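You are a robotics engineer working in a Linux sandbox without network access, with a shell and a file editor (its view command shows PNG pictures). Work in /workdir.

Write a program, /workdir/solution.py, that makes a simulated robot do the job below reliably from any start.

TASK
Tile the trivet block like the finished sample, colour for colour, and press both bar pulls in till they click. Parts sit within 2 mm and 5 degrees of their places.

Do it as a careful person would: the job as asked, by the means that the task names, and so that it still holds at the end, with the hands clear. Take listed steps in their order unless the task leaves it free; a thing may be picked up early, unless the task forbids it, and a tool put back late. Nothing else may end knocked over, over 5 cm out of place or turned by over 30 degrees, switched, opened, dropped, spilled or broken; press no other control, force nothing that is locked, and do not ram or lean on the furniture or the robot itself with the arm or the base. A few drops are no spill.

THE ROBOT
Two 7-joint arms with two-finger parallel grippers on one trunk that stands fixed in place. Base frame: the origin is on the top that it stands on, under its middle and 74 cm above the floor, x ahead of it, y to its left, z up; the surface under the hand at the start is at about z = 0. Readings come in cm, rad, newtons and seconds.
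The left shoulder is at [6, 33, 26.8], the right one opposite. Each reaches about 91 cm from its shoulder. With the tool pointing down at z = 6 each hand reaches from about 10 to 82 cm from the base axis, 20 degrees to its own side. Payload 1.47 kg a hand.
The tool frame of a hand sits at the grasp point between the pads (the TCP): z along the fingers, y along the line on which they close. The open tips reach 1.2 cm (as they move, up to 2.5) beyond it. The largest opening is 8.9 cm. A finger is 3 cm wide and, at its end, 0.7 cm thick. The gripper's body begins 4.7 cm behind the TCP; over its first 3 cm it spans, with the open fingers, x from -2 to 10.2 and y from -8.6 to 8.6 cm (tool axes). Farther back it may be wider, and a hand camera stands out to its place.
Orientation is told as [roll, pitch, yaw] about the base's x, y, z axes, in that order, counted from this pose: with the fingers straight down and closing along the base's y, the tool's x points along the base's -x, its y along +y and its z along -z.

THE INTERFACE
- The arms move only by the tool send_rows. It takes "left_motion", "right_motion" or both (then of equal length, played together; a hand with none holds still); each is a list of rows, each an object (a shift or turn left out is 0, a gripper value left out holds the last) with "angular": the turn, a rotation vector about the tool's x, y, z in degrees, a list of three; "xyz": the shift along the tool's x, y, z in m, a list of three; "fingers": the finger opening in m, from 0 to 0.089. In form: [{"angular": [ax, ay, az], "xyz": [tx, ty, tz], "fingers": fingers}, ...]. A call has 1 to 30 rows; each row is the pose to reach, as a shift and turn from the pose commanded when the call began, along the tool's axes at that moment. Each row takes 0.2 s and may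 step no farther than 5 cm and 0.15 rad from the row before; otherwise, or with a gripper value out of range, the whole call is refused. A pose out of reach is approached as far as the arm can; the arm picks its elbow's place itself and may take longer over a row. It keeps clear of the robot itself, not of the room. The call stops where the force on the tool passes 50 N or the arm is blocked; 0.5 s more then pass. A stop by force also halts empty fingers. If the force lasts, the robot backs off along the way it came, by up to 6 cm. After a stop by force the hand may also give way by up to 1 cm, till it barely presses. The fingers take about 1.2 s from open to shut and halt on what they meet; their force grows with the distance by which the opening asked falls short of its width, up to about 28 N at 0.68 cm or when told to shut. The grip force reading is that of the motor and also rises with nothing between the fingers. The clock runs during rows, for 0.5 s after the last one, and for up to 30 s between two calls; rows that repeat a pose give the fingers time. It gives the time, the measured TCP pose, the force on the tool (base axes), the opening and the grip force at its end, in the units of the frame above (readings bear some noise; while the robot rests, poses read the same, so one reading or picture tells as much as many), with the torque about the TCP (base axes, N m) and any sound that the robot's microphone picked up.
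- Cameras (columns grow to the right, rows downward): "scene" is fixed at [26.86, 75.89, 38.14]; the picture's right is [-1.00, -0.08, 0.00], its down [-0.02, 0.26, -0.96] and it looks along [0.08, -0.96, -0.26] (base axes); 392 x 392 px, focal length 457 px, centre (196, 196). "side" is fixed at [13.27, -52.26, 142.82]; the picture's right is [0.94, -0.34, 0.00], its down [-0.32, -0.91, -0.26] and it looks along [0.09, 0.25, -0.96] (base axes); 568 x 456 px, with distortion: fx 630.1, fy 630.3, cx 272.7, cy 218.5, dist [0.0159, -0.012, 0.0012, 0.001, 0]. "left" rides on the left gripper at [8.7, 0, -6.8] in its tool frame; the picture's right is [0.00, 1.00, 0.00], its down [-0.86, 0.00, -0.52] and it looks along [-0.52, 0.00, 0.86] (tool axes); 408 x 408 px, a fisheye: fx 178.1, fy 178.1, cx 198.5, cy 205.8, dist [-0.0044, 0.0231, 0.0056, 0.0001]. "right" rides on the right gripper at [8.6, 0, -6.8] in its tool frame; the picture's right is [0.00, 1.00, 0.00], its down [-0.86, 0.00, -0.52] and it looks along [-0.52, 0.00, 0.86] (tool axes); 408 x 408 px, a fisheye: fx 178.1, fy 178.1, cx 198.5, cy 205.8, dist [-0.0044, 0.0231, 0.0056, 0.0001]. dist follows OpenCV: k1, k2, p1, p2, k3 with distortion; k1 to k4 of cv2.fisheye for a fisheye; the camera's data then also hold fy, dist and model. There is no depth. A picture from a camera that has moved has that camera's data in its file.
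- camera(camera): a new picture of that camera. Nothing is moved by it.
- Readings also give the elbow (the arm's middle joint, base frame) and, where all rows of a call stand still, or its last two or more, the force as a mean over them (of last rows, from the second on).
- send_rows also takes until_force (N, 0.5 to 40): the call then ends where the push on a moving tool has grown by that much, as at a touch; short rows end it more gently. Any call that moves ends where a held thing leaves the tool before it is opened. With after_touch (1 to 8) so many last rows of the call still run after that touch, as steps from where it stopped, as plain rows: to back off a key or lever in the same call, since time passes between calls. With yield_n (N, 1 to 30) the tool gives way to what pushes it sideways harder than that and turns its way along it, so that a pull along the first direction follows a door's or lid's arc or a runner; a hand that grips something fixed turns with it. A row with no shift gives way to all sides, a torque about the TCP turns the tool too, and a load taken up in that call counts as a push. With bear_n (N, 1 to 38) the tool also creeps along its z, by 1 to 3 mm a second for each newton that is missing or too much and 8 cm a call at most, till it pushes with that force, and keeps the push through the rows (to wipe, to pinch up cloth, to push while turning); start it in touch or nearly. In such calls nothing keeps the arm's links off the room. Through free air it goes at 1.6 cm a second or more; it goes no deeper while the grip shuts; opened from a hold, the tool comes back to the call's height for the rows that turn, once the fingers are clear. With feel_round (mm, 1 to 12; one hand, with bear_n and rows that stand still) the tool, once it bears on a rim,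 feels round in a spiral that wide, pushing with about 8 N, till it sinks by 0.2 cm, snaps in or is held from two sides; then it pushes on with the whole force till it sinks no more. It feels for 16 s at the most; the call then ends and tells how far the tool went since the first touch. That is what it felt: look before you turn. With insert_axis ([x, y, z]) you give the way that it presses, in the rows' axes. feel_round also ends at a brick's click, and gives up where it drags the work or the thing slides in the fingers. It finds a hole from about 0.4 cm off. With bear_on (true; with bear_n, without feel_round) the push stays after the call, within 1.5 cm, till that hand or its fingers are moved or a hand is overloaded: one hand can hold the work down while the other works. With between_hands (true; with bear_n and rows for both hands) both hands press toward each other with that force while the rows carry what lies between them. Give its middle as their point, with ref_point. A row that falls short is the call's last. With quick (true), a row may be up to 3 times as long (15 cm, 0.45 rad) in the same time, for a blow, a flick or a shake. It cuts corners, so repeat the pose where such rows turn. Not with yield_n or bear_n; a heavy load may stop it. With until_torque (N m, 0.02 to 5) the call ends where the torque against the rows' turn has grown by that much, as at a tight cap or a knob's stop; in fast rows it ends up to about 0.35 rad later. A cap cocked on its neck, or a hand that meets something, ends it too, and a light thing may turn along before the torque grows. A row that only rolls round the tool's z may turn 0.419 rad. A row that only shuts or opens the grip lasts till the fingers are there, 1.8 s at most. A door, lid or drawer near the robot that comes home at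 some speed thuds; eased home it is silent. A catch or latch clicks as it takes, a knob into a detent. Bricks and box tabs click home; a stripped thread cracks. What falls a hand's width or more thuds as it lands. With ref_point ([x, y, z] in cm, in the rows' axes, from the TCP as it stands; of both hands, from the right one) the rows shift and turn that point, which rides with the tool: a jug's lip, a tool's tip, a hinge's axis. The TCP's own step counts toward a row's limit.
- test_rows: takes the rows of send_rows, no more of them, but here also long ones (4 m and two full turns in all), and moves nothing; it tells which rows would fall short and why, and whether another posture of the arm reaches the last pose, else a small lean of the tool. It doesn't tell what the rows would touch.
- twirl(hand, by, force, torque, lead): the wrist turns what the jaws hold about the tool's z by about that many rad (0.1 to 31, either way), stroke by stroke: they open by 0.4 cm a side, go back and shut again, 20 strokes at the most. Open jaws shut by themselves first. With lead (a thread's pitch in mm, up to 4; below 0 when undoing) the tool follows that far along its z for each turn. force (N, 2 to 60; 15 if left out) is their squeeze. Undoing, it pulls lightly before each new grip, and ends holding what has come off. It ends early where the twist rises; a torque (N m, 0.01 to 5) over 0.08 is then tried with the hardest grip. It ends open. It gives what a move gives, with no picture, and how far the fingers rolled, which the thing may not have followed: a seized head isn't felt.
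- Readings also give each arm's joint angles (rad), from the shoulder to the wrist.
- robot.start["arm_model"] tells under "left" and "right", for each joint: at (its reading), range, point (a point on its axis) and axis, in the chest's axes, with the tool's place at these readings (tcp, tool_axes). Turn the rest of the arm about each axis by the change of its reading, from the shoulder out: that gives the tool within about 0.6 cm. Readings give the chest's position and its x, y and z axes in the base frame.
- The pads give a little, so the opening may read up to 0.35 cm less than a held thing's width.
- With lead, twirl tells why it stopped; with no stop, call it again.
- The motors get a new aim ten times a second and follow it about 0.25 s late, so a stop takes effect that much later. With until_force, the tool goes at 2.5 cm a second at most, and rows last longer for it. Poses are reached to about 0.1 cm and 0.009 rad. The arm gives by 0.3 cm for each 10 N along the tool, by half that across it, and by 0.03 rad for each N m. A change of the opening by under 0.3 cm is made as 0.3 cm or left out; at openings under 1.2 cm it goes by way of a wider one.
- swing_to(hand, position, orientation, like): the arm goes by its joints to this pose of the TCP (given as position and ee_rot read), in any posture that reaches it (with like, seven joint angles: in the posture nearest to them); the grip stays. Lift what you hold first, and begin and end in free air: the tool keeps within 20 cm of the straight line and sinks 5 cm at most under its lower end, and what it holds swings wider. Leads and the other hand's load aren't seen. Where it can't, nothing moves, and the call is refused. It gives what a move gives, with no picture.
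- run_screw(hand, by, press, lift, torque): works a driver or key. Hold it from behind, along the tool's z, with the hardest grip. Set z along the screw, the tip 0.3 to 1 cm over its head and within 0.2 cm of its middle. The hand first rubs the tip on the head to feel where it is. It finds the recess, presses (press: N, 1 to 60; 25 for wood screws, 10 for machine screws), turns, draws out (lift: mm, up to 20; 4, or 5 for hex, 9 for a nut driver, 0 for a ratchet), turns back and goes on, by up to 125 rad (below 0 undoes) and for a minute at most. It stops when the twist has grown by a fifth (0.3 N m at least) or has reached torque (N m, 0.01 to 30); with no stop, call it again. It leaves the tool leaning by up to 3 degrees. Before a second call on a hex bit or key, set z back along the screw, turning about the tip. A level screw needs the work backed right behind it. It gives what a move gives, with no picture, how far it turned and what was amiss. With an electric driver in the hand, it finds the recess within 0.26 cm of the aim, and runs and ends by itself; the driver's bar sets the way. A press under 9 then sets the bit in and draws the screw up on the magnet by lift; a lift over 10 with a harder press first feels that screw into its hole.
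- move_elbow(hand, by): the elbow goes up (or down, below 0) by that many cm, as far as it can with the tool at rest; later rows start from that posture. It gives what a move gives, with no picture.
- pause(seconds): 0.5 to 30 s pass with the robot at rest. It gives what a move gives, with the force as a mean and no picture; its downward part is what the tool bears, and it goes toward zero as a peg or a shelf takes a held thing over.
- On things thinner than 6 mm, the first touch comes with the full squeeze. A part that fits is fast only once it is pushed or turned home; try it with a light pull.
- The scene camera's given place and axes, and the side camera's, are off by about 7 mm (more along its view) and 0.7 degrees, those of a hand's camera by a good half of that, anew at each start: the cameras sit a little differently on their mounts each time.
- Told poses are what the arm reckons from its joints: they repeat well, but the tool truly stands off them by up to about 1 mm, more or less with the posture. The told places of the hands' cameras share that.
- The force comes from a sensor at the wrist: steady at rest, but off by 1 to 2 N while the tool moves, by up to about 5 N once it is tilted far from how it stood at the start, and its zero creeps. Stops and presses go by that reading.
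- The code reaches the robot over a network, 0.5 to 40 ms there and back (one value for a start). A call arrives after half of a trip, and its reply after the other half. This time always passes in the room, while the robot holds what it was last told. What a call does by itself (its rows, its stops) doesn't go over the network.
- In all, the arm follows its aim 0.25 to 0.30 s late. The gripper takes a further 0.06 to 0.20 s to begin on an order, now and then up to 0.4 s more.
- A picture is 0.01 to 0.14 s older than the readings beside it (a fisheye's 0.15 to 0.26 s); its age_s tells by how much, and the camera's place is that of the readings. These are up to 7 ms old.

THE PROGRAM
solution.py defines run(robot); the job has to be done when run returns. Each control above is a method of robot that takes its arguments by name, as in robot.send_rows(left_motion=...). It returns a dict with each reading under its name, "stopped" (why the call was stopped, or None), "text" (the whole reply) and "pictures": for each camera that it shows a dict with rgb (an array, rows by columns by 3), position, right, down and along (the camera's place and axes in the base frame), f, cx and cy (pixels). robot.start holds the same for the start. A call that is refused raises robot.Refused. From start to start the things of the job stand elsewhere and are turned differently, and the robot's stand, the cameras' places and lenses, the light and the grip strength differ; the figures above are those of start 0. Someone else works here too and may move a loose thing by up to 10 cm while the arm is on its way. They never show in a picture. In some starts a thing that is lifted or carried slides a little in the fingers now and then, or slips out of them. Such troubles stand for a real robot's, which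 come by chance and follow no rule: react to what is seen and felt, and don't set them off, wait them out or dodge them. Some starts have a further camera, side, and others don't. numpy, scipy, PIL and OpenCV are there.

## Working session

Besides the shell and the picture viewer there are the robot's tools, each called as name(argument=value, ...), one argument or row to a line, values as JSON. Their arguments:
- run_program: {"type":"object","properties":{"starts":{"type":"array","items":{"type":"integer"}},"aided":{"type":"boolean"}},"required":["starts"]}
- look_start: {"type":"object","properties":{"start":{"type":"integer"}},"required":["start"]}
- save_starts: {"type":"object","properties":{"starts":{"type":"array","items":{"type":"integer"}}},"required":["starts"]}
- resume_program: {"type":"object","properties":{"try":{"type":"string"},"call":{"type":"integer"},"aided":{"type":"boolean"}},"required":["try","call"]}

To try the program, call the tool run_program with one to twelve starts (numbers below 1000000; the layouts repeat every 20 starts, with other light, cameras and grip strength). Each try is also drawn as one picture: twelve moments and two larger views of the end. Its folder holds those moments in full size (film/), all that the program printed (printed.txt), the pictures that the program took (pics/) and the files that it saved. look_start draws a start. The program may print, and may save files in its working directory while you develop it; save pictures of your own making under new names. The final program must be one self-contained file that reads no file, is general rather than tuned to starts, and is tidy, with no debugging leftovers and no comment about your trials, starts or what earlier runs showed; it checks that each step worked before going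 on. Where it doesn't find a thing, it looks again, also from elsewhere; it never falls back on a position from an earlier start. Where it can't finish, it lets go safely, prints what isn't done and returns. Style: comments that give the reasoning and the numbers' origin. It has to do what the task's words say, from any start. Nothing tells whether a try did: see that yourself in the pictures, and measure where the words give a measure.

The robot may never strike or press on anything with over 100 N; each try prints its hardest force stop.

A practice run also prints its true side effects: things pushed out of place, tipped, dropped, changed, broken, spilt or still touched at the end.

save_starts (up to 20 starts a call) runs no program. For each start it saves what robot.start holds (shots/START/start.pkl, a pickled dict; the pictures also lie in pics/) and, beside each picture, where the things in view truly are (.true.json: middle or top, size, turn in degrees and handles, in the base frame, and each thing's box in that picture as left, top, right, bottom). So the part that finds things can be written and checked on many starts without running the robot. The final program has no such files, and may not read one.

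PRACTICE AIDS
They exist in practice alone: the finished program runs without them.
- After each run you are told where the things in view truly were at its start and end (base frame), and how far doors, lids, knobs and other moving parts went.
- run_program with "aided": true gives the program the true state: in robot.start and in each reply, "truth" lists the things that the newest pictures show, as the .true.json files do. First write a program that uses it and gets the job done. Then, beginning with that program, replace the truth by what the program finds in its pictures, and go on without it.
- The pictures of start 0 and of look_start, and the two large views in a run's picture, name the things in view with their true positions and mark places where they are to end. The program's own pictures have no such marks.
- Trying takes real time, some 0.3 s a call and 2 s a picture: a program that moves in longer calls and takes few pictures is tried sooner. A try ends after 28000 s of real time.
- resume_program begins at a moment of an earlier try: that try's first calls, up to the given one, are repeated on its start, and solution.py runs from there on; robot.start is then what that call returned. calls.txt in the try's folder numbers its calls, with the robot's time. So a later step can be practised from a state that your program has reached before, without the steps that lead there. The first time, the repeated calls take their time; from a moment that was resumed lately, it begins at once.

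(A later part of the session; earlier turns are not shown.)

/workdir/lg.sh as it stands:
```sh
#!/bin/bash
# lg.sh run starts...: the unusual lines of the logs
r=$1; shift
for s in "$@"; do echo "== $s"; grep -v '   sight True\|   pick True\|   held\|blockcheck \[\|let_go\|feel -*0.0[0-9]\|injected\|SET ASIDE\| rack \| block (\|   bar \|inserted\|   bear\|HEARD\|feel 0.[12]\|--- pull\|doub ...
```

run_program(
  starts=[100,101,103,104,105,107,108,111,112,113,115,116],
  aided=true,
)

```text
start 100: the program ran to its end; ended at 513 s after 311 calls; force stops 0; side effects: none; picture: runs/014_start100/film.png
truly, at the start (base frame, cm): trivet block middle [27.5, -22.0, 2.6], turned -90.0 degrees; long tile middle [24.5, -46.0, 1.4], turned -89.0 degrees; square tile middle [24.5, -55.4, 1.4], turned -90.0 degrees; long tile middle [24.5, 2.0, 1.4], turned -92.0 degrees; square tile middle [24.5, 11.4, 1.4], turned -90.0 degrees; medium tile middle [30.0, -44.7, 1.4], turned -92.0 degrees; short tile middle [30.0, -54.1, 1.4], turned -91.0 degrees; medium tile middle [30.0, 0.7, 1.4], turned -88.0 degrees; short tile middle [30.0, 10.1, 1.4], turned -90.0 degrees; medium tile middle [35.5, -44.7, 1.4], turned -88.0 degrees; short tile middle [35.5, -54.1, 1.4], turned -92.0 degrees; medium tile middle [35.5, 0.7, 1.4], turned -89.0 degrees; short tile middle [35.5, 10.1, 1.4], turned -91.0 degrees; medium tile middle [41.0, -44.7, 1.4], turned -88.0 degrees; short tile middle [41.0, -54.1, 1.4], turned -91.0 degrees; medium tile middle [41.0, 0.7, 1.4], turned -92.0 degrees
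truly, at the end (base frame, cm): trivet block middle [27.5, -22.0, 2.6], turned -90.0 degrees; long tile middle [24.9, -22.0, 4.4], turned -90.0 degrees; square tile middle [27.5, -12.9, 4.4], turned -90.0 degrees; long tile middle [30.1, -16.8, 4.4], turned -90.0 degrees; square tile middle [30.1, -23.3, 4.4], turned -90.0 degrees; medium tile middle [22.3, -15.5, 4.4], turned -90.0 degrees; short tile middle [27.5, -29.8, 4.4], turned -90.0 degrees; medium tile middle [27.5, -18.1, 4.4], turned -90.0 degrees; short tile middle [24.9, -29.8, 4.4], turned -90.0 degrees; medium tile middle [30.1, -28.5, 4.4], turned -90.0 degrees; short tile middle [22.3, -22.0, 4.4], turned -90.0 degrees; medium tile middle [32.7, -20.7, 4.4], turned -90.0 degrees; short tile middle [27.5, -24.6, 4.4], turned -90.0 degrees; medium tile middle [22.4, -28.5, 4.4], turned -90.0 degrees; short tile middle [32.7, -14.2, 4.4], turned -90.0 degrees; medium tile middle [32.8, -28.5, 4.4], turned -90.0 degrees

start 101: the program ran to its end; ended at 525 s after 312 calls; force stops 0; side effects: none; picture: runs/014_start101/film.png
truly, at the start (base frame, cm): trivet block middle [27.5, -22.0, 2.6], turned -90.0 degrees; long tile middle [24.5, -46.0, 1.4], turned -89.0 degrees; square tile middle [24.5, -55.4, 1.4], turned -90.0 degrees; long tile middle [24.5, 2.0, 1.4], turned -92.0 degrees; square tile middle [24.5, 11.4, 1.4], turned -90.0 degrees; medium tile middle [30.0, -44.7, 1.4], turned -92.0 degrees; short tile middle [30.0, -54.1, 1.4], turned -91.0 degrees; medium tile middle [30.0, 0.7, 1.4], turned -88.0 degrees; short tile middle [30.0, 10.1, 1.4], turned -90.0 degrees; medium tile middle [35.5, -44.7, 1.4], turned -88.0 degrees; short tile middle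 [35.5, -54.1, 1.4], turned -92.0 degrees; medium tile middle [35.5, 0.7, 1.4], turned -89.0 degrees; short tile middle [35.5, 10.1, 1.4], turned -91.0 degrees; medium tile middle [41.0, -44.7, 1.4], turned -88.0 degrees; short tile middle [41.0, -54.1, 1.4], turned -91.0 degrees; medium tile middle [41.0, 0.7, 1.4], turned -92.0 degrees
truly, at the end (base frame, cm): trivet block middle [27.5, -22.0, 2.6], turned -90.0 degrees; long tile middle [24.9, -22.0, 4.4], turned -90.0 degrees; square tile middle [27.5, -12.9, 4.4], turned -90.0 degrees; long tile middle [30.1, -16.8, 4.4], turned -90.0 degrees; square tile middle [30.1, -23.3, 4.4], turned -89.0 degrees; medium tile middle [22.4, -15.4, 4.4], turned -90.0 degrees; short tile middle [27.6, -29.8, 4.4], turned -90.0 degrees; medium tile middle [27.5, -18.1, 4.4], turned -90.0 degrees; short tile middle [22.4, -22.0, 4.4], turned -90.0 degrees; medium tile middle [30.1, -28.5, 4.4], turned -90.0 degrees; short tile middle [24.9, -29.8, 4.4], turned -90.0 degrees; medium tile middle [32.8, -20.7, 4.4], turned -90.0 degrees; short tile middle [32.8, -14.2, 4.4], turned -90.0 degrees; medium tile middle [22.3, -28.5, 4.4], turned -90.0 degrees; short tile middle [27.6, -24.6, 4.4], turned -90.0 degrees; medium tile middle [32.8, -28.5, 4.4], turned -90.0 degrees

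start 103: the program ran to its end; ended at 523 s after 320 calls; force stops 0; side effects: none; picture: runs/014_start103/film.png
truly, at the start (base frame, cm): trivet block middle [27.3, -20.9, 2.6], turned -90.0 degrees; long tile middle [24.5, -44.9, 1.4], turned -89.0 degrees; square tile middle [24.5, -54.3, 1.4], turned -90.0 degrees; long tile middle [24.2, 3.1, 1.4], turned -92.0 degrees; square tile middle [24.1, 12.5, 1.4], turned -90.0 degrees; medium tile middle [29.9, -43.6, 1.4], turned -92.0 degrees; short tile middle [30.0, -53.0, 1.4], turned -91.0 degrees; medium tile middle [29.7, 1.8, 1.4], turned -88.0 degrees; short tile middle [29.6, 11.2, 1.4], turned -90.0 degrees; medium tile middle [35.4, -43.5, 1.4], turned -88.0 degrees; short tile middle [35.5, -52.9, 1.4], turned -92.0 degrees; medium tile middle [35.2, 1.8, 1.4], turned -89.0 degrees; short tile middle [35.1, 11.2, 1.4], turned -91.0 degrees; medium tile middle [40.9, -43.5, 1.4], turned -88.0 degrees; short tile middle [41.0, -52.9, 1.4], turned -91.0 degrees; medium tile middle [40.7, 1.9, 1.4], turned -92.0 degrees
truly, at the end (base frame, cm): trivet block middle [27.3, -20.9, 2.6], turned -90.0 degrees; long tile middle [24.7, -20.9, 4.4], turned -90.0 degrees; square tile middle [27.3, -11.8, 4.4], turned -90.0 degrees; long tile middle [29.9, -15.7, 4.4], turned -90.0 degrees; square tile middle [29.9, -22.2, 4.4], turned -90.0 degrees; medium tile middle [22.1, -14.4, 4.4], turned -90.0 degrees; short tile middle [27.4, -28.7, 4.4], turned -90.0 degrees; medium tile middle [27.3, -17.0, 4.4], turned -90.0 degrees; short tile middle [22.1, -20.9, 4.4], turned -90.0 degrees; medium tile middle [30.0, -27.4, 4.4], turned -90.0 degrees; short tile middle [24.8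, -28.7, 4.4], turned -90.0 degrees; medium tile middle [32.5, -19.5, 4.4], turned -90.0 degrees; short tile middle [32.4, -13.0, 4.4], turned -90.0 degrees; medium tile middle [22.2, -27.5, 4.4], turned -90.0 degrees; short tile middle [27.4, -23.5, 4.4], turned -90.0 degrees; medium tile middle [32.6, -27.3, 4.4], turned -90.0 degrees

start 104: the program ran to its end; ended at 528 s after 311 calls; force stops 0; side effects: none; picture: runs/014_start104/film.png
truly, at the start (base frame, cm): trivet block middle [27.5, -22.0, 2.6], turned -90.0 degrees; long tile middle [24.5, -46.0, 1.4], turned -89.0 degrees; square tile middle [24.5, -55.4, 1.4], turned -90.0 degrees; long tile middle [24.5, 2.0, 1.4], turned -92.0 degrees; square tile middle [24.5, 11.4, 1.4], turned -90.0 degrees; medium tile middle [30.0, -44.7, 1.4], turned -92.0 degrees; short tile middle [30.0, -54.1, 1.4], turned -91.0 degrees; medium tile middle [30.0, 0.7, 1.4], turned -88.0 degrees; short tile middle [30.0, 10.1, 1.4], turned -90.0 degrees; medium tile middle [35.5, -44.7, 1.4], turned -88.0 degrees; short tile middle [35.5, -54.1, 1.4], turned -92.0 degrees; medium tile middle [35.5, 0.7, 1.4], turned -89.0 degrees; short tile middle [35.5, 10.1, 1.4], turned -91.0 degrees; medium tile middle [41.0, -44.7, 1.4], turned -88.0 degrees; short tile middle [41.0, -54.1, 1.4], turned -91.0 degrees; medium tile middle [41.0, 0.7, 1.4], turned -92.0 degrees
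truly, at the end (base frame, cm): trivet block middle [27.5, -22.0, 2.6], turned -90.0 degrees; long tile middle [24.9, -22.0, 4.4], turned -90.0 degrees; square tile middle [27.5, -12.9, 4.4], turned -90.0 degrees; long tile middle [30.1, -16.8, 4.4], turned -90.0 degrees; square tile middle [30.1, -23.3, 4.4], turned -90.0 degrees; medium tile middle [22.4, -15.5, 4.4], turned -90.0 degrees; short tile middle [27.5, -29.8, 4.4], turned -90.0 degrees; medium tile middle [27.6, -18.1, 4.4], turned -90.0 degrees; short tile middle [22.3, -22.0, 4.4], turned -90.0 degrees; medium tile middle [30.2, -28.5, 4.4], turned -90.0 degrees; short tile middle [24.9, -29.8, 4.4], turned -90.0 degrees; medium tile middle [32.7, -20.7, 4.4], turned -90.0 degrees; short tile middle [32.7, -14.2, 4.4], turned -90.0 degrees; medium tile middle [22.4, -28.5, 4.4], turned -90.0 degrees; short tile middle [27.5, -24.6, 4.4], turned -90.0 degrees; medium tile middle [32.8, -28.4, 4.4], turned -90.0 degrees

start 105: the program ran to its end; ended at 572 s after 345 calls; force stops 0; side effects: none; picture: runs/014_start105/film.png
truly, at the start (base frame, cm): trivet block middle [27.5, -22.0, 2.6], turned -90.0 degrees; long tile middle [24.5, -46.0, 1.4], turned -89.0 degrees; square tile middle [24.5, -55.4, 1.4], turned -90.0 degrees; long tile middle [24.5, 2.0, 1.4], turned -92.0 degrees; square tile middle [24.5, 11.4, 1.4], turned -90.0 degrees; medium tile middle [30.0, -44.7, 1.4], turned -92.0 degrees; short tile middle [30.0, -54.1, 1.4], turned -91.0 degrees; medium tile middle [30.0, 0.7, 1.4], turned -88.0 degrees; short tile middle [30.0, 10.1, 1.4], turned -90.0 degrees; medium tile middle [35.5, -44.7, 1.4], turned -88.0 degrees; short tile middle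 [35.5, -54.1, 1.4], turned -92.0 degrees; medium tile middle [35.5, 0.7, 1.4], turned -89.0 degrees; short tile middle [35.5, 10.1, 1.4], turned -91.0 degrees; medium tile middle [41.0, -44.7, 1.4], turned -88.0 degrees; short tile middle [41.0, -54.1, 1.4], turned -91.0 degrees; medium tile middle [41.0, 0.7, 1.4], turned -92.0 degrees
truly, at the end (base frame, cm): trivet block middle [27.5, -22.0, 2.6], turned -90.0 degrees; long tile middle [24.9, -22.0, 4.4], turned -90.0 degrees; square tile middle [27.5, -12.9, 4.4], turned -90.0 degrees; long tile middle [30.1, -16.8, 4.4], turned -90.0 degrees; square tile middle [30.1, -23.3, 4.4], turned -90.0 degrees; medium tile middle [22.3, -15.5, 4.4], turned -90.0 degrees; short tile middle [27.5, -29.8, 4.4], turned -90.0 degrees; medium tile middle [27.5, -18.1, 4.4], turned -90.0 degrees; short tile middle [22.3, -22.0, 4.4], turned -90.0 degrees; medium tile middle [30.1, -28.5, 4.4], turned -90.0 degrees; short tile middle [24.9, -29.8, 4.4], turned -91.0 degrees; medium tile middle [32.7, -20.7, 4.4], turned -90.0 degrees; short tile middle [32.7, -14.2, 4.4], turned -90.0 degrees; medium tile middle [22.3, -28.5, 4.4], turned -90.0 degrees; short tile middle [27.5, -24.6, 4.4], turned -90.0 degrees; medium tile middle [32.8, -28.5, 4.4], turned -90.0 degrees

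start 107: the program ran to its end; ended at 577 s after 340 calls; force stops 0; side effects: none; picture: runs/014_start107/film.png
truly, at the start (base frame, cm): trivet block middle [27.5, -22.0, 2.6], turned -90.0 degrees; long tile middle [24.5, -46.0, 1.4], turned -89.0 degrees; square tile middle [24.5, -55.4, 1.4], turned -90.0 degrees; long tile middle [24.5, 2.0, 1.4], turned -92.0 degrees; square tile middle [24.5, 11.4, 1.4], turned -90.0 degrees; medium tile middle [30.0, -44.7, 1.4], turned -92.0 degrees; short tile middle [30.0, -54.1, 1.4], turned -91.0 degrees; medium tile middle [30.0, 0.7, 1.4], turned -88.0 degrees; short tile middle [30.0, 10.1, 1.4], turned -90.0 degrees; medium tile middle [35.5, -44.7, 1.4], turned -88.0 degrees; short tile middle [35.5, -54.1, 1.4], turned -92.0 degrees; medium tile middle [35.5, 0.7, 1.4], turned -89.0 degrees; short tile middle [35.5, 10.1, 1.4], turned -91.0 degrees; medium tile middle [41.0, -44.7, 1.4], turned -88.0 degrees; short tile middle [41.0, -54.1, 1.4], turned -91.0 degrees; medium tile middle [41.0, 0.7, 1.4], turned -92.0 degrees
truly, at the end (base frame, cm): trivet block middle [27.5, -22.0, 2.6], turned -90.0 degrees; long tile middle [24.9, -22.0, 4.4], turned -90.0 degrees; square tile middle [27.5, -12.8, 4.4], turned -90.0 degrees; long tile middle [30.2, -16.8, 4.4], turned -90.0 degrees; square tile middle [30.1, -23.3, 4.4], turned -88.0 degrees; medium tile middle [22.3, -15.5, 4.4], turned -90.0 degrees; short tile middle [24.9, -14.2, 4.4], turned -91.0 degrees; medium tile middle [27.5, -18.1, 4.4], turned -90.0 degrees; short tile middle [24.9, -29.8, 4.4], turned -90.0 degrees; medium tile middle [30.1, -28.5, 4.4], turned -90.0 degrees; short tile middle [22.3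, -22.0, 4.4], turned -90.0 degrees; medium tile middle [32.7, -20.7, 4.4], turned -90.0 degrees; short tile middle [32.7, -14.2, 4.4], turned -90.0 degrees; medium tile middle [32.8, -28.5, 4.4], turned -90.0 degrees; short tile middle [27.5, -24.6, 4.4], turned -90.0 degrees; medium tile middle [22.3, -28.5, 4.4], turned -90.0 degrees

start 108: the program ran to its end; ended at 538 s after 319 calls; force stops 0; side effects: none; picture: runs/014_start108/film.png
truly, at the start (base frame, cm): trivet block middle [27.1, -20.3, 2.6], turned -89.0 degrees; long tile middle [24.3, -44.3, 1.4], turned -88.0 degrees; square tile middle [24.4, -53.7, 1.4], turned -89.0 degrees; long tile middle [23.9, 3.7, 1.4], turned -91.0 degrees; square tile middle [23.8, 13.1, 1.4], turned -89.0 degrees; medium tile middle [29.8, -43.0, 1.4], turned -91.0 degrees; short tile middle [29.9, -52.4, 1.4], turned -90.0 degrees; medium tile middle [29.4, 2.4, 1.4], turned -87.0 degrees; short tile middle [29.3, 11.8, 1.4], turned -89.0 degrees; medium tile middle [35.3, -42.9, 1.4], turned -87.0 degrees; short tile middle [35.4, -52.3, 1.4], turned -91.0 degrees; medium tile middle [34.9, 2.5, 1.4], turned -88.0 degrees; short tile middle [34.8, 11.9, 1.4], turned -90.0 degrees; medium tile middle [40.8, -42.9, 1.4], turned -87.0 degrees; short tile middle [40.9, -52.3, 1.4], turned -90.0 degrees; medium tile middle [40.4, 2.5, 1.4], turned -91.0 degrees
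truly, at the end (base frame, cm): trivet block middle [27.1, -20.3, 2.6], turned -89.0 degrees; long tile middle [24.5, -20.3, 4.4], turned -90.0 degrees; square tile middle [27.0, -11.2, 4.4], turned -89.0 degrees; long tile middle [29.7, -15.0, 4.4], turned -89.0 degrees; square tile middle [29.7, -21.6, 4.4], turned -89.0 degrees; medium tile middle [21.8, -13.8, 4.4], turned -89.0 degrees; short tile middle [27.2, -28.1, 4.4], turned -89.0 degrees; medium tile middle [27.1, -16.4, 4.4], turned -89.0 degrees; short tile middle [21.9, -20.4, 4.4], turned -89.0 degrees; medium tile middle [29.8, -26.8, 4.4], turned -89.0 degrees; short tile middle [24.5, -28.1, 4.4], turned -90.0 degrees; medium tile middle [32.3, -18.9, 4.4], turned -89.0 degrees; short tile middle [32.3, -12.4, 4.4], turned -89.0 degrees; medium tile middle [22.0, -26.8, 4.4], turned -90.0 degrees; short tile middle [27.2, -22.9, 4.4], turned -89.0 degrees; medium tile middle [32.4, -26.8, 4.4], turned -90.0 degrees

start 111: the program ran to its end; ended at 561 s after 340 calls; force stops 0; side effects: none; picture: runs/014_start111/film.png
truly, at the start (base frame, cm): trivet block middle [27.2, -20.7, 2.6], turned -90.0 degrees; long tile middle [24.1, -44.7, 1.4], turned -89.0 degrees; square tile middle [24.1, -54.1, 1.4], turned -90.0 degrees; long tile middle [24.2, 3.3, 1.4], turned -92.0 degrees; square tile middle [24.3, 12.7, 1.4], turned -90.0 degrees; medium tile middle [29.6, -43.4, 1.4], turned -92.0 degrees; short tile middle [29.6, -52.8, 1.4], turned -91.0 degrees; medium tile middle [29.7, 2.0, 1.4], turned -88.0 degrees; short tile middle [29.7, 11.4, 1.4], turned -90.0 degrees; medium tile middle [35.1, -43.5, 1.4], turned -88.0 degrees; short tile middle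 [35.1, -52.9, 1.4], turned -92.0 degrees; medium tile middle [35.2, 1.9, 1.4], turned -89.0 degrees; short tile middle [35.2, 11.3, 1.4], turned -91.0 degrees; medium tile middle [40.6, -43.5, 1.4], turned -88.0 degrees; short tile middle [40.6, -52.9, 1.4], turned -91.0 degrees; medium tile middle [40.7, 1.9, 1.4], turned -92.0 degrees
truly, at the end (base frame, cm): trivet block middle [27.2, -20.7, 2.6], turned -90.0 degrees; long tile middle [24.6, -20.8, 4.4], turned -90.0 degrees; square tile middle [27.2, -11.6, 4.4], turned -90.0 degrees; long tile middle [29.9, -15.5, 4.4], turned -90.0 degrees; square tile middle [29.8, -22.0, 4.4], turned -89.0 degrees; medium tile middle [22.0, -14.2, 4.4], turned -90.0 degrees; short tile middle [27.2, -28.6, 4.4], turned -90.0 degrees; medium tile middle [27.2, -16.9, 4.4], turned -90.0 degrees; short tile middle [22.0, -20.8, 4.4], turned -90.0 degrees; medium tile middle [29.8, -27.2, 4.4], turned -90.0 degrees; short tile middle [24.6, -28.5, 4.4], turned -90.0 degrees; medium tile middle [32.4, -19.4, 4.4], turned -90.0 degrees; short tile middle [32.4, -13.0, 4.4], turned -90.0 degrees; medium tile middle [32.4, -27.3, 4.4], turned -90.0 degrees; short tile middle [27.2, -23.4, 4.4], turned -90.0 degrees; medium tile middle [22.0, -27.2, 4.4], turned -90.0 degrees

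start 112: the program ran to its end; ended at 588 s after 341 calls; force stops 0; side effects: none; picture: runs/014_start112/film.png
truly, at the start (base frame, cm): trivet block middle [27.1, -20.8, 2.6], turned -90.0 degrees; long tile middle [24.3, -44.8, 1.4], turned -89.0 degrees; square tile middle [24.4, -54.2, 1.4], turned -90.0 degrees; long tile middle [24.0, 3.2, 1.4], turned -92.0 degrees; square tile middle [23.9, 12.6, 1.4], turned -90.0 degrees; medium tile middle [29.8, -43.4, 1.4], turned -92.0 degrees; short tile middle [29.9, -52.8, 1.4], turned -91.0 degrees; medium tile middle [29.5, 2.0, 1.4], turned -88.0 degrees; short tile middle [29.4, 11.4, 1.4], turned -90.0 degrees; medium tile middle [35.3, -43.4, 1.4], turned -88.0 degrees; short tile middle [35.4, -52.8, 1.4], turned -92.0 degrees; medium tile middle [35.0, 2.0, 1.4], turned -89.0 degrees; short tile middle [34.9, 11.4, 1.4], turned -91.0 degrees; medium tile middle [40.8, -43.4, 1.4], turned -88.0 degrees; short tile middle [40.9, -52.8, 1.4], turned -91.0 degrees; medium tile middle [40.5, 2.0, 1.4], turned -92.0 degrees
truly, at the end (base frame, cm): trivet block middle [27.2, -20.8, 2.6], turned -90.0 degrees; long tile middle [24.6, -20.7, 4.4], turned -90.0 degrees; square tile middle [27.1, -11.6, 4.4], turned -90.0 degrees; long tile middle [29.7, -15.6, 4.4], turned -90.0 degrees; square tile middle [29.8, -22.0, 4.4], turned -88.0 degrees; medium tile middle [21.9, -14.2, 4.4], turned -90.0 degrees; short tile middle [27.2, -28.6, 4.4], turned -90.0 degrees; medium tile middle [27.1, -16.8, 4.4], turned -90.0 degrees; short tile middle [22.0, -20.8, 4.4], turned -90.0 degrees; medium tile middle [29.8, -27.3, 4.4], turned -90.0 degrees; short tile middle [24.6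, -28.6, 4.4], turned -90.0 degrees; medium tile middle [32.4, -19.4, 4.4], turned -90.0 degrees; short tile middle [32.3, -12.9, 4.4], turned -89.0 degrees; medium tile middle [22.0, -27.3, 4.4], turned -90.0 degrees; short tile middle [27.2, -23.3, 4.4], turned -90.0 degrees; medium tile middle [32.4, -27.3, 4.4], turned -90.0 degrees

start 113: the program ran to its end; ended at 520 s after 310 calls; force stops 0; side effects: none; picture: runs/014_start113/film.png
truly, at the start (base frame, cm): trivet block middle [27.5, -22.0, 2.6], turned -90.0 degrees; long tile middle [24.5, -46.0, 1.4], turned -89.0 degrees; square tile middle [24.5, -55.4, 1.4], turned -90.0 degrees; long tile middle [24.5, 2.0, 1.4], turned -92.0 degrees; square tile middle [24.5, 11.4, 1.4], turned -90.0 degrees; medium tile middle [30.0, -44.7, 1.4], turned -92.0 degrees; short tile middle [30.0, -54.1, 1.4], turned -91.0 degrees; medium tile middle [30.0, 0.7, 1.4], turned -88.0 degrees; short tile middle [30.0, 10.1, 1.4], turned -90.0 degrees; medium tile middle [35.5, -44.7, 1.4], turned -88.0 degrees; short tile middle [35.5, -54.1, 1.4], turned -92.0 degrees; medium tile middle [35.5, 0.7, 1.4], turned -89.0 degrees; short tile middle [35.5, 10.1, 1.4], turned -91.0 degrees; medium tile middle [41.0, -44.7, 1.4], turned -88.0 degrees; short tile middle [41.0, -54.1, 1.4], turned -91.0 degrees; medium tile middle [41.0, 0.7, 1.4], turned -92.0 degrees
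truly, at the end (base frame, cm): trivet block middle [27.5, -22.0, 2.6], turned -90.0 degrees; long tile middle [24.9, -22.0, 4.4], turned -90.0 degrees; square tile middle [27.5, -12.9, 4.4], turned -90.0 degrees; long tile middle [30.2, -16.8, 4.4], turned -90.0 degrees; square tile middle [30.1, -23.3, 4.4], turned -90.0 degrees; medium tile middle [22.3, -15.5, 4.4], turned -90.0 degrees; short tile middle [27.6, -29.8, 4.4], turned -90.0 degrees; medium tile middle [27.6, -18.1, 4.4], turned -90.0 degrees; short tile middle [22.3, -22.0, 4.4], turned -90.0 degrees; medium tile middle [30.1, -28.5, 4.4], turned -90.0 degrees; short tile middle [25.0, -29.8, 4.4], turned -90.0 degrees; medium tile middle [32.7, -20.7, 4.4], turned -90.0 degrees; short tile middle [32.7, -14.1, 4.4], turned -90.0 degrees; medium tile middle [22.3, -28.5, 4.4], turned -90.0 degrees; short tile middle [27.6, -24.6, 4.4], turned -90.0 degrees; medium tile middle [32.8, -28.5, 4.4], turned -90.0 degrees

start 115: the program ran to its end; ended at 545 s after 324 calls; force stops 0; side effects: none; picture: runs/014_start115/film.png
truly, at the start (base frame, cm): trivet block middle [27.7, -20.6, 2.6], turned -91.0 degrees; long tile middle [24.4, -44.5, 1.4], turned -90.0 degrees; square tile middle [24.3, -53.9, 1.4], turned -91.0 degrees; long tile middle [25.0, 3.5, 1.4], turned -93.0 degrees; square tile middle [25.2, 12.9, 1.4], turned -91.0 degrees; medium tile middle [29.9, -43.3, 1.4], turned -93.0 degrees; short tile middle [29.8, -52.7, 1.4], turned -92.0 degrees; medium tile middle [30.5, 2.1, 1.4], turned -89.0 degrees; short tile middle [30.6, 11.5, 1.4], turned -91.0 degrees; medium tile middle [35.4, -43.4, 1.4], turned -89.0 degrees; short tile middle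 [35.3, -52.8, 1.4], turned -93.0 degrees; medium tile middle [36.0, 2.0, 1.4], turned -90.0 degrees; short tile middle [36.1, 11.4, 1.4], turned -92.0 degrees; medium tile middle [40.9, -43.4, 1.4], turned -89.0 degrees; short tile middle [40.8, -52.8, 1.4], turned -92.0 degrees; medium tile middle [41.5, 2.0, 1.4], turned -93.0 degrees
truly, at the end (base frame, cm): trivet block middle [27.7, -20.6, 2.6], turned -91.0 degrees; long tile middle [25.1, -20.5, 4.4], turned -91.0 degrees; square tile middle [27.9, -11.4, 4.4], turned -91.0 degrees; long tile middle [30.4, -15.4, 4.4], turned -91.0 degrees; square tile middle [30.3, -21.9, 4.4], turned -90.0 degrees; medium tile middle [22.6, -13.9, 4.4], turned -90.0 degrees; short tile middle [25.3, -12.8, 4.4], turned -90.0 degrees; medium tile middle [32.8, -27.2, 4.4], turned -91.0 degrees; short tile middle [22.6, -20.5, 4.4], turned -91.0 degrees; medium tile middle [30.3, -27.1, 4.4], turned -91.0 degrees; short tile middle [25.1, -28.3, 4.4], turned -90.0 degrees; medium tile middle [33.0, -19.3, 4.4], turned -91.0 degrees; short tile middle [27.7, -23.1, 4.4], turned -91.0 degrees; medium tile middle [27.8, -16.6, 4.4], turned -91.0 degrees; short tile middle [33.1, -12.8, 4.4], turned -91.0 degrees; medium tile middle [22.5, -27.0, 4.4], turned -91.0 degrees

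start 116: the program ran to its end; ended at 529 s after 319 calls; force stops 0; side effects: none; picture: runs/014_start116/film.png
truly, at the start (base frame, cm): trivet block middle [26.8, -20.7, 2.6], turned -90.0 degrees; long tile middle [23.7, -44.7, 1.4], turned -89.0 degrees; square tile middle [23.7, -54.1, 1.4], turned -90.0 degrees; long tile middle [23.9, 3.3, 1.4], turned -92.0 degrees; square tile middle [23.9, 12.7, 1.4], turned -90.0 degrees; medium tile middle [29.2, -43.4, 1.4], turned -92.0 degrees; short tile middle [29.2, -52.8, 1.4], turned -91.0 degrees; medium tile middle [29.4, 2.0, 1.4], turned -88.0 degrees; short tile middle [29.4, 11.4, 1.4], turned -90.0 degrees; medium tile middle [34.7, -43.5, 1.4], turned -88.0 degrees; short tile middle [34.7, -52.9, 1.4], turned -92.0 degrees; medium tile middle [34.9, 1.9, 1.4], turned -89.0 degrees; short tile middle [34.9, 11.3, 1.4], turned -91.0 degrees; medium tile middle [40.2, -43.5, 1.4], turned -88.0 degrees; short tile middle [40.2, -52.9, 1.4], turned -91.0 degrees; medium tile middle [40.4, 1.9, 1.4], turned -92.0 degrees
truly, at the end (base frame, cm): trivet block middle [26.8, -20.7, 2.6], turned -90.0 degrees; long tile middle [24.2, -20.7, 4.4], turned -90.0 degrees; square tile middle [26.8, -11.6, 4.4], turned -90.0 degrees; long tile middle [29.4, -15.5, 4.4], turned -90.0 degrees; square tile middle [29.4, -22.0, 4.4], turned -91.0 degrees; medium tile middle [21.6, -14.2, 4.4], turned -90.0 degrees; short tile middle [26.8, -28.6, 4.4], turned -90.0 degrees; medium tile middle [26.8, -16.8, 4.4], turned -90.0 degrees; short tile middle [21.6, -20.7, 4.4], turned -90.0 degrees; medium tile middle [29.4, -27.2, 4.4], turned -90.0 degrees; short tile middle [24.1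, -28.5, 4.4], turned -90.0 degrees; medium tile middle [32.1, -19.4, 4.4], turned -90.0 degrees; short tile middle [32.0, -12.9, 4.4], turned -90.0 degrees; medium tile middle [21.6, -27.2, 4.4], turned -90.0 degrees; short tile middle [26.8, -23.4, 4.4], turned -90.0 degrees; medium tile middle [32.0, -27.3, 4.4], turned -90.0 degrees
```

```bash
cd /workdir && ./lg.sh 014 100 101 103 104 105 107 108 111 112 113 115 116 | cut -c1-130; grep -h 'HEARD' runs/014_*/dbg.txt | cut -c1-120 | sed 's/^ *[0-9.]* *//' | sort | uniq -c
```

```text
== 100
 51.0 match True 16 [0.09 0.12 0.02 0.18 0.1 0.23 0.22 0.07 0.19 0.12 0.13 0.2 0.07 0.28 0.08 0.1 ]
 401.3 --- row 4, 6 to 8 call 246
 512.5 PRINT All tiles are laid and both pulls have clicked home.
 512.5 END calls 311 pics 55 cpu 8.24
== 101
 50.0 match True 16 [0.1 0.1 0.15 0.09 0.11 0.19 0.26 0.07 0.26 0.21 0.11 0.11 0.11 0.12 0.04 0.08]
 390.5 --- row 4, 6 to 8 call 238
 454.6 FEEL ['t: 454.6', "right joints allow a turn about the tool's z of: [5.236, -1.571]", 'the right tool went since the first 
 454.6 STOPPED stopped in row 8 (right hand): it sank and bears again, or is held from two sides; the commanded pose is now the me
 524.8 PRINT All tiles are laid and both pulls have clicked home.
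 524.8 END calls 312 pics 55 cpu 8.30
== 103
 54.2 match True 16 [0.18 0.29 0.03 0.07 0.06 0.18 0.17 0.06 0.22 0.04 0.19 0.23 0.14 0.21 0.11 0.08]
 377.2 --- row 4, 5 to 5 call 235
 384.0 MEND ([24.34 11.34 26.97] y-90.2 t0.4) [29.79, -30.42, 44.5]
 387.8 MENDED ([ 36.91 -13.09 36.26] y0.0 t0.1) [3.89, -39.61, 55.69]
 410.7 --- row 4, 6 to 8 call 255
 522.7 PRINT All tiles are laid and both pulls have clicked home.
 522.7 END calls 320 pics 55 cpu 8.15
== 104
 55.7 match True 16 [0.03 0.1 0.23 0.07 0.04 0.2 0.13 0.07 0.11 0.07 0.2 0.13 0.06 0.14 0.17 0.07]
 378.1 --- row 4, 5 to 5 call 224
 385.5 MEND ([24.72 11.29 26.99] y-90.3 t0.3) [30.69, -30.0, 43.08]
 389.3 MENDED ([ 36.16 -15.12 33.32] y0.2 t0.1) [3.0, -41.79, 55.1]
 411.8 --- row 4, 6 to 8 call 243
 528.2 PRINT All tiles are laid and both pulls have clicked home.
 528.2 END calls 311 pics 55 cpu 8.26
== 105
 54.8 match True 16 [0.08 0.18 0.16 0.06 0.12 0.28 0.09 0.09 0.15 0.06 0.13 0.1 0.32 0.09 0.06 0.08]
 104.2 --- row 3, 5 to 6 call 63
 111.5 pick raised Setback('the fingers did not get down beside it') ([0.12 0.01 0.43] y-0.2 t0.2) [-0.4, 0.4, 1.3]
 111.5 PRINT row 3, 5 to 6: the fingers did not get down beside it
 116.3 SEARCH 23 ([34.95 12.12 -2. ] y-2.9 t0.0) err [-0.07 -0.01 -0.04] dyaw 1.3 tilt 0
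 167.2 --- row 1, 1 to 3 call 101
 176.0 STOPPED stopped in row 7 (right hand): the held thing left the tool; the commanded pose is now the measured one
 176.0 PRINT row 1, 1 to 3: it slipped out of the fingers
 180.7 SEARCH 30 ([20.14 1.44 -2. ] y-0.0 t0.0) err [-0.1 -0.03 -0.04] dyaw 0.2 tilt 0
 438.8 --- row 4, 6 to 8 call 267
 447.9 STOPPED stopped in row 6 (right hand): the held thing left the tool; the commanded pose is now the measured one
 447.9 PRINT row 4, 6 to 8: it slipped out of the fingers
 452.4 SEARCH 55 ([22.8 7.68 -2. ] y4.3 t0.0) err [-0.05 0.03 -0.04] dyaw 0.5 tilt 0
 571.6 PRINT All tiles are laid and both pulls have clicked home.
 571.6 END calls 345 pics 64 cpu 24.17
== 107
 55.2 match True 17 [0.1 0.15 0.15 0.14 0.06 0.14 0.1 0.09 0.09 0.04 0.15 0.12 0.07 0.03 0.1 0.08]
 86.2 --- row 3, 2 to 4 call 52
 93.9 STOPPED stopped in row 5 (right hand): the held thing left the tool; the commanded pose is now the measured one
 93.9 PRINT row 3, 2 to 4: it slipped out of the fingers
 98.4 SEARCH 21 ([-22.58 2.49 -2. ] y1.7 t0.0) err [-0.12 0.01 -0.05] dyaw -0.0 tilt 0
 173.6 --- row 1, 1 to 3 call 102
 182.4 STOPPED stopped in row 5 (right hand): the held thing left the tool; the commanded pose is now the measured one
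 182.4 PRINT row 1, 1 to 3: it slipped out of the fingers
 187.1 SEARCH 30 ([22.65 2.3 -2. ] y-1.5 t0.0) err [-0.11 0.09 -0.05] dyaw 0.8 tilt 0
 353.5 --- row 2, 3 to 6 call 208
 375.1 SQUARE UP
 467.6 --- row 4, 6 to 8 call 277
 576.9 PRINT All tiles are laid and both pulls have clicked home.
 576.9 END calls 340 pics 61 cpu 24.51
== 108
 56.7 match True 17 [0.14 0.07 0.13 0.07 0.08 0.32 0.18 0.11 0.18 0.14 0.16 0.16 0.12 0.09 0.09 0.06]
 386.0 --- row 4, 5 to 5 call 232
 393.0 MEND ([23.86 11.29 27.04] y-89.5 t0.2) [30.29, -29.99, 43.79]
 397.9 MENDED ([ 36.35 -14.6 35.8 ] y-0.0 t0.2) [3.11, -40.81, 55.38]
 421.3 --- row 4, 6 to 8 call 252
 538.1 PRINT All tiles are laid and both pulls have clicked home.
 538.1 END calls 319 pics 55 cpu 8.02
== 111
 53.9 match True 17 [0.03 0.19 0.09 0.06 0.19 0.13 0.16 0.09 0.32 0.18 0.14 0.15 0.12 0.03 0.08 0.08]
 241.7 --- row 5, 3 to 5 call 146
 249.3 pick raised Setback('the fingers did not shut on it') ([-0.03 -0.01 0.04] y-0.1 t0.2) [-0.1, -0.6, 0.3]
 249.3 PRINT row 5, 3 to 5: the fingers did not shut on it
 253.9 SEARCH 35 ([-29.42 9.54 -2. ] y1.1 t0.0) err [-0.15 -0.02 -0.07] dyaw 0.1 tilt 0
 282.7 --- row 5, 6 to 8 call 172
 292.0 STOPPED stopped in row 5 (right hand): the held thing left the tool; the commanded pose is now the measured one
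 292.0 PRINT row 5, 6 to 8: it slipped out of the fingers
 296.4 SEARCH 40 ([22.7 13.01 -2. ] y3.3 t0.0) err [-0.02 0.07 -0.07] dyaw 0.3 tilt 0
 410.5 --- row 4, 5 to 5 call 250
 417.2 MEND ([24.25 11.47 27.09] y-89.6 t0.5) [30.29, -30.0, 43.7]
 421.1 MENDED ([ 44.22 -13.46 27.09] y0.2 t0.3) [7.8, -34.99, 56.4]
 444.6 --- row 4, 6 to 8 call 270
 561.1 PRINT All tiles are laid and both pulls have clicked home.
 561.1 END calls 340 pics 61 cpu 20.70
== 112
 56.1 match True 17 [0.19 0.2 0.05 0.09 0.17 0.28 0.26 0.11 0.19 0.15 0.19 0.22 0.38 0.17 0.14 0.1 ]
 288.7 --- row 2, 1 to 2 call 169
 300.0 STOPPED stopped in row 17 (right hand): the held thing left the tool; the commanded pose is now the measured one
 300.0 PRINT row 2, 1 to 2: it slipped out of the fingers
 306.9 round 39 -7.77 -1.68 0.67 ([-11.39 0.16 1.6 ] y0.2 t32.8)
 320.2 SEARCH 42 ([-10.9 0.12 1.72] y0.1 t22.3) err [-5.11 3.09 0.67] dyaw -0.6 tilt 0
 333.9 pick False ([ 0.04 0. -1.63]) 3.80 2.20 err [-5.18 3.09 0.78] dyaw -0.5 tilt 0
 434.7 --- row 4, 5 to 5 call 253
 441.7 MEND ([24.25 11.36 27.03] y-90.1 t0.3) [29.6, -30.4, 44.8]
 445.5 MENDED ([ 36.58 -13.9 33.93] y-0.2 t0.2) [3.6, -40.81, 55.38]
 470.1 --- row 4, 6 to 8 call 274
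 587.9 PRINT All tiles are laid and both pulls have clicked home.
 587.9 END calls 341 pics 62 cpu 21.83
== 113
 49.0 match True 16 [0.1 0.23 0.08 0.02 0.09 0.23 0.15 0.14 0.23 0.06 0.24 0.24 0.16 0.14 0.12 0.14]
 78.5 --- row 3, 2 to 4 call 51
 83.6 pick raised Setback('the fingers did not get down beside it') ([-0.06 0.05 0.44] y-0.1 t0.0) [0.2, 0.1, 0.2]
 83.6 PRINT row 3, 2 to 4: the fingers did not get down beside it
 88.5 SEARCH 21 ([-25.04 0.51 -2. ] y2.4 t0.0) err [ 0.13 -0.05 -0.04] dyaw 0.4 tilt 0
 408.6 --- row 4, 6 to 8 call 247
 519.5 PRINT All tiles are laid and both pulls have clicked home.
 519.5 END calls 310 pics 58 cpu 16.64
== 115
 29.4 feel -0.10
 54.1 match True 16 [0.02 0.16 0.19 0.13 0.12 0.26 0.13 0.05 0.06 0.12 0.1 0.09 0.4 0.19 0.09 0.12]
 394.4 --- row 4, 5 to 5 call 237
 401.3 MEND ([25.28 11.69 27.01] y-91.5 t0.2) [30.01, -29.9, 44.21]
 405.1 MENDED ([ 42.64 -17.87 25.89] y-0.2 t0.2) [8.32, -42.99, 54.8]
 429.8 --- row 4, 6 to 8 call 258
 544.8 PRINT All tiles are laid and both pulls have clicked home.
 544.8 END calls 324 pics 55 cpu 8.22
== 116
 53.9 match True 16 [0.07 0.14 0.04 0.04 0.08 0.16 0.19 0.11 0.2 0.06 0.24 0.15 0.04 0.17 0.12 0.09]
 381.1 --- row 4, 5 to 5 call 233
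 388.0 MEND ([24. 11.27 26.99] y-90.2 t0.2) [30.0, -30.21, 44.21]
 392.0 MENDED ([ 44.5 -12.87 27.32] y-0.3 t0.2) [7.7, -33.8, 56.51]
 414.2 --- row 4, 6 to 8 call 252
 507.5 FEEL ['t: 507.5', "right joints allow a turn about the tool's z of: [6.283, -0.698]", 'the right tool went since the first 
 507.5 STOPPED stopped in row 8 (right hand): it sank and bears again, or is held from two sides; the commanded pose is now the me
 529.1 PRINT All tiles are laid and both pulls have clicked home.
 529.1 END calls 319 pics 55 cpu 8.32
     24 HEARD ['heard: snap'] 'snap'
```

```bash
cd /workdir && cat dev/off.py sheet.py | head -70; grep -A14 -- '--- pull -1' runs/014_start103/dbg.txt | cut -c1-170; ls runs/014_start103 runs/014_start103/film
```

```text
import sys,pickle,glob,time,os
sys.path.insert(0,'/workdir')
src=''.join(open(f).read() for f in sorted(glob.glob('/workdir/src/[a-y]_*.py')))
exec(compile(src,'sol','exec'))
from sheet import sheet
np.set_printoptions(precision=3,suppress=True,linewidth=170)
def load(d):
    L=pickle.load(open(f'/workdir/runs/{d}/log.pkl','rb')); mount=np.zeros(6)
    return L,mount,(lambda i: Shot(L[i],Pose(L[i]['p'],L[i]['R']@TURN_OVER),L[i]['opening'],mount))
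def draw(shot,items,s=2,mask=True):
    im=np.clip(shot.rgb,0,255).astype(np.uint8).copy()
    if mask: im[shot.free==0]=im[shot.free==0]//2+np.array([50,0,0],np.uint8)
    im=cv2.resize(im[:330],None,fx=s,fy=s,interpolation=cv2.INTER_CUBIC)
    for P in items:
        for u in shot.project(np.asarray(P).reshape(-1,3)):
            cv2.circle(im,(int(round((u[0]+.5)*s-.5)),int(round((u[1]+.5)*s-.5))),0 if s<3 else 1,(0,255,255),-1)
    return im
R5=[f'005_start{s}' for s in (1,2,3,5,7,8,11,12)]
def load2(d):
    L,mount,S=load(d); mount[:]=L[-1]['mount']; return L,mount,S
NAME={'square tile':1,'short tile':2,'medium tile':3,'long tile':4}
def tiles_true(l): return [(NAME[t['name']],frame(*t['centre'][:2],t['centre'][2]+.5,t['yaw']),t) for t in l['reply']['truth'] or [] if t['name'] in NAME]
def rs(sup): return {k:round(float(v),2) for k,v in sup.items()}
class FakeArm: pass
def state(l):
    b=Bench.__new__(Bench); b.arm=FakeArm(); b.block=Pose(*l['block']); b.rack=Pose(*l['rack']); b.pockets=[]; b.pulls_home=set(); me=None
    for u,p,R,c,filled,cur,row,first in l['tiles']:
        k=Pocket(row,first,u); k.tile=Tile(u,Pose(p,R),c); k.filled=filled; b.pockets.append(k)
        if cur: me=k.tile
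    t=Tiler(b); t.trace=[]; return b,t,me
def searches(d):
    L,mount,S=load2(d); groups=[]
    for i,l in enumerate(L):
        if 'search' not in l['tag']: continue
        if groups and groups[-1][-1]==i-1 and l['t']-L[i-1]['t']<2.2 and len(groups[-1])<3: groups[-1].append(i)
        else: groups.append([i])
    return L,S,[g for g in groups if len(g)>1]
def stray_truth(l,b,me):
    known=[k.tile.pose.p for k in b.pockets if k.tile is not me]
    return [t for u,p,t in tiles_true(l) if u==me.units and min(np.linalg.norm(p.p-q) for q in known)>0.6]
import sys,cv2,numpy as np,pickle
def sheet(ims,dst,cols=2,s=2,labels=None):
    out=[]
    for i,im in enumerate(ims):
        im=cv2.resize(im,None,fx=s,fy=s,interpolation=cv2.INTER_CUBIC)
        if labels: cv2.putText(im,str(labels[i]),(4,18),0,0.55,(255,255,0),1,cv2.LINE_AA)
        out.append(im)
    h=max(o.shape[0] for o in out); w=max(o.shape[1] for o in out)
    out=[np.pad(o,((0,h-o.shape[0]),(0,w-o.shape[1]),(0,0))) for o in out]
    while len(out)%cols: out.append(out[0]*0)
    cv2.imwrite(dst,np.vstack([np.hstack(out[j:j+cols]) for j in range(0,len(out),cols)])[...,::-1])
if __name__=='__main__':
    L=pickle.load(open(sys.argv[1],'rb')); idx=[int(x) for x in sys.argv[5:]]
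    sheet([L[i]['rgb'][:330] for i in idx],sys.argv[2],int(sys.argv[3]),float(sys.argv[4]),[f"{i} {L[i].get('tag','')}" for i in idx])
 437.6 --- pull -1 call 274
 441.1    bar 51 ([-8.46 14.48  1.65] y0.5 t0.0) guess ([-8.41 14.14  1.65] y0.4 t0.0)
 446.7    bar held ([ 0.01  0.   -1.5 ] y0.0 t0.0) 1.20
 451.0    blockcheck [ 0.01 -0.02] -0.04
 454.9    bar touch ([27.32 -7.95  9.6 ] y0.4 t0.3) 1.09
 457.0    bear {'bear_n': 8.0} ([27.29 -7.91  8.7 ] y0.4 t0.2) [-1.5, -2.8, 5.6]
 459.9    inserted ([-0.05  0.   -1.5 ] y0.0 t0.0)
 467.4    feel 0.22
 469.6    bear {'bear_n': 10.0} ([27.3  -7.84 10.29] y-89.6 t0.6) [0.5, -0.4, 9.6]
 471.7    bear {'bear_n': 16.0} ([27.43 -7.84 10.26] y-89.5 t0.4) [-1.5, -0.7, 16.1]
 473.8    HEARD ['heard: snap'] 'snap'
 473.8    bear {'bear_n': 22.0} ([27.31 -7.95 10.16] y-89.9 t0.3) [-1.5, -3.1, 22.8]
 478.1    feel 0.08
 479.2 --- pull 1 call 296
 482.0    bar 53 ([ 8.59 14.51  1.65] y0.7 t0.0) guess ([ 8.59 14.26  1.65] y0.4 t0.0)
runs/014_start103:
calls.txt
dbg.txt
film
film.png
log.pkl
pics
printed.txt
solution.py

runs/014_start103/film:
00_0s.png
01_26s.png
02_52s.png
03_78s.png
04_102s.png
05_130s.png
06_172s.png
07_219s.png
08_278s.png
09_342s.png
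10_423s.png
11_523s.png
```

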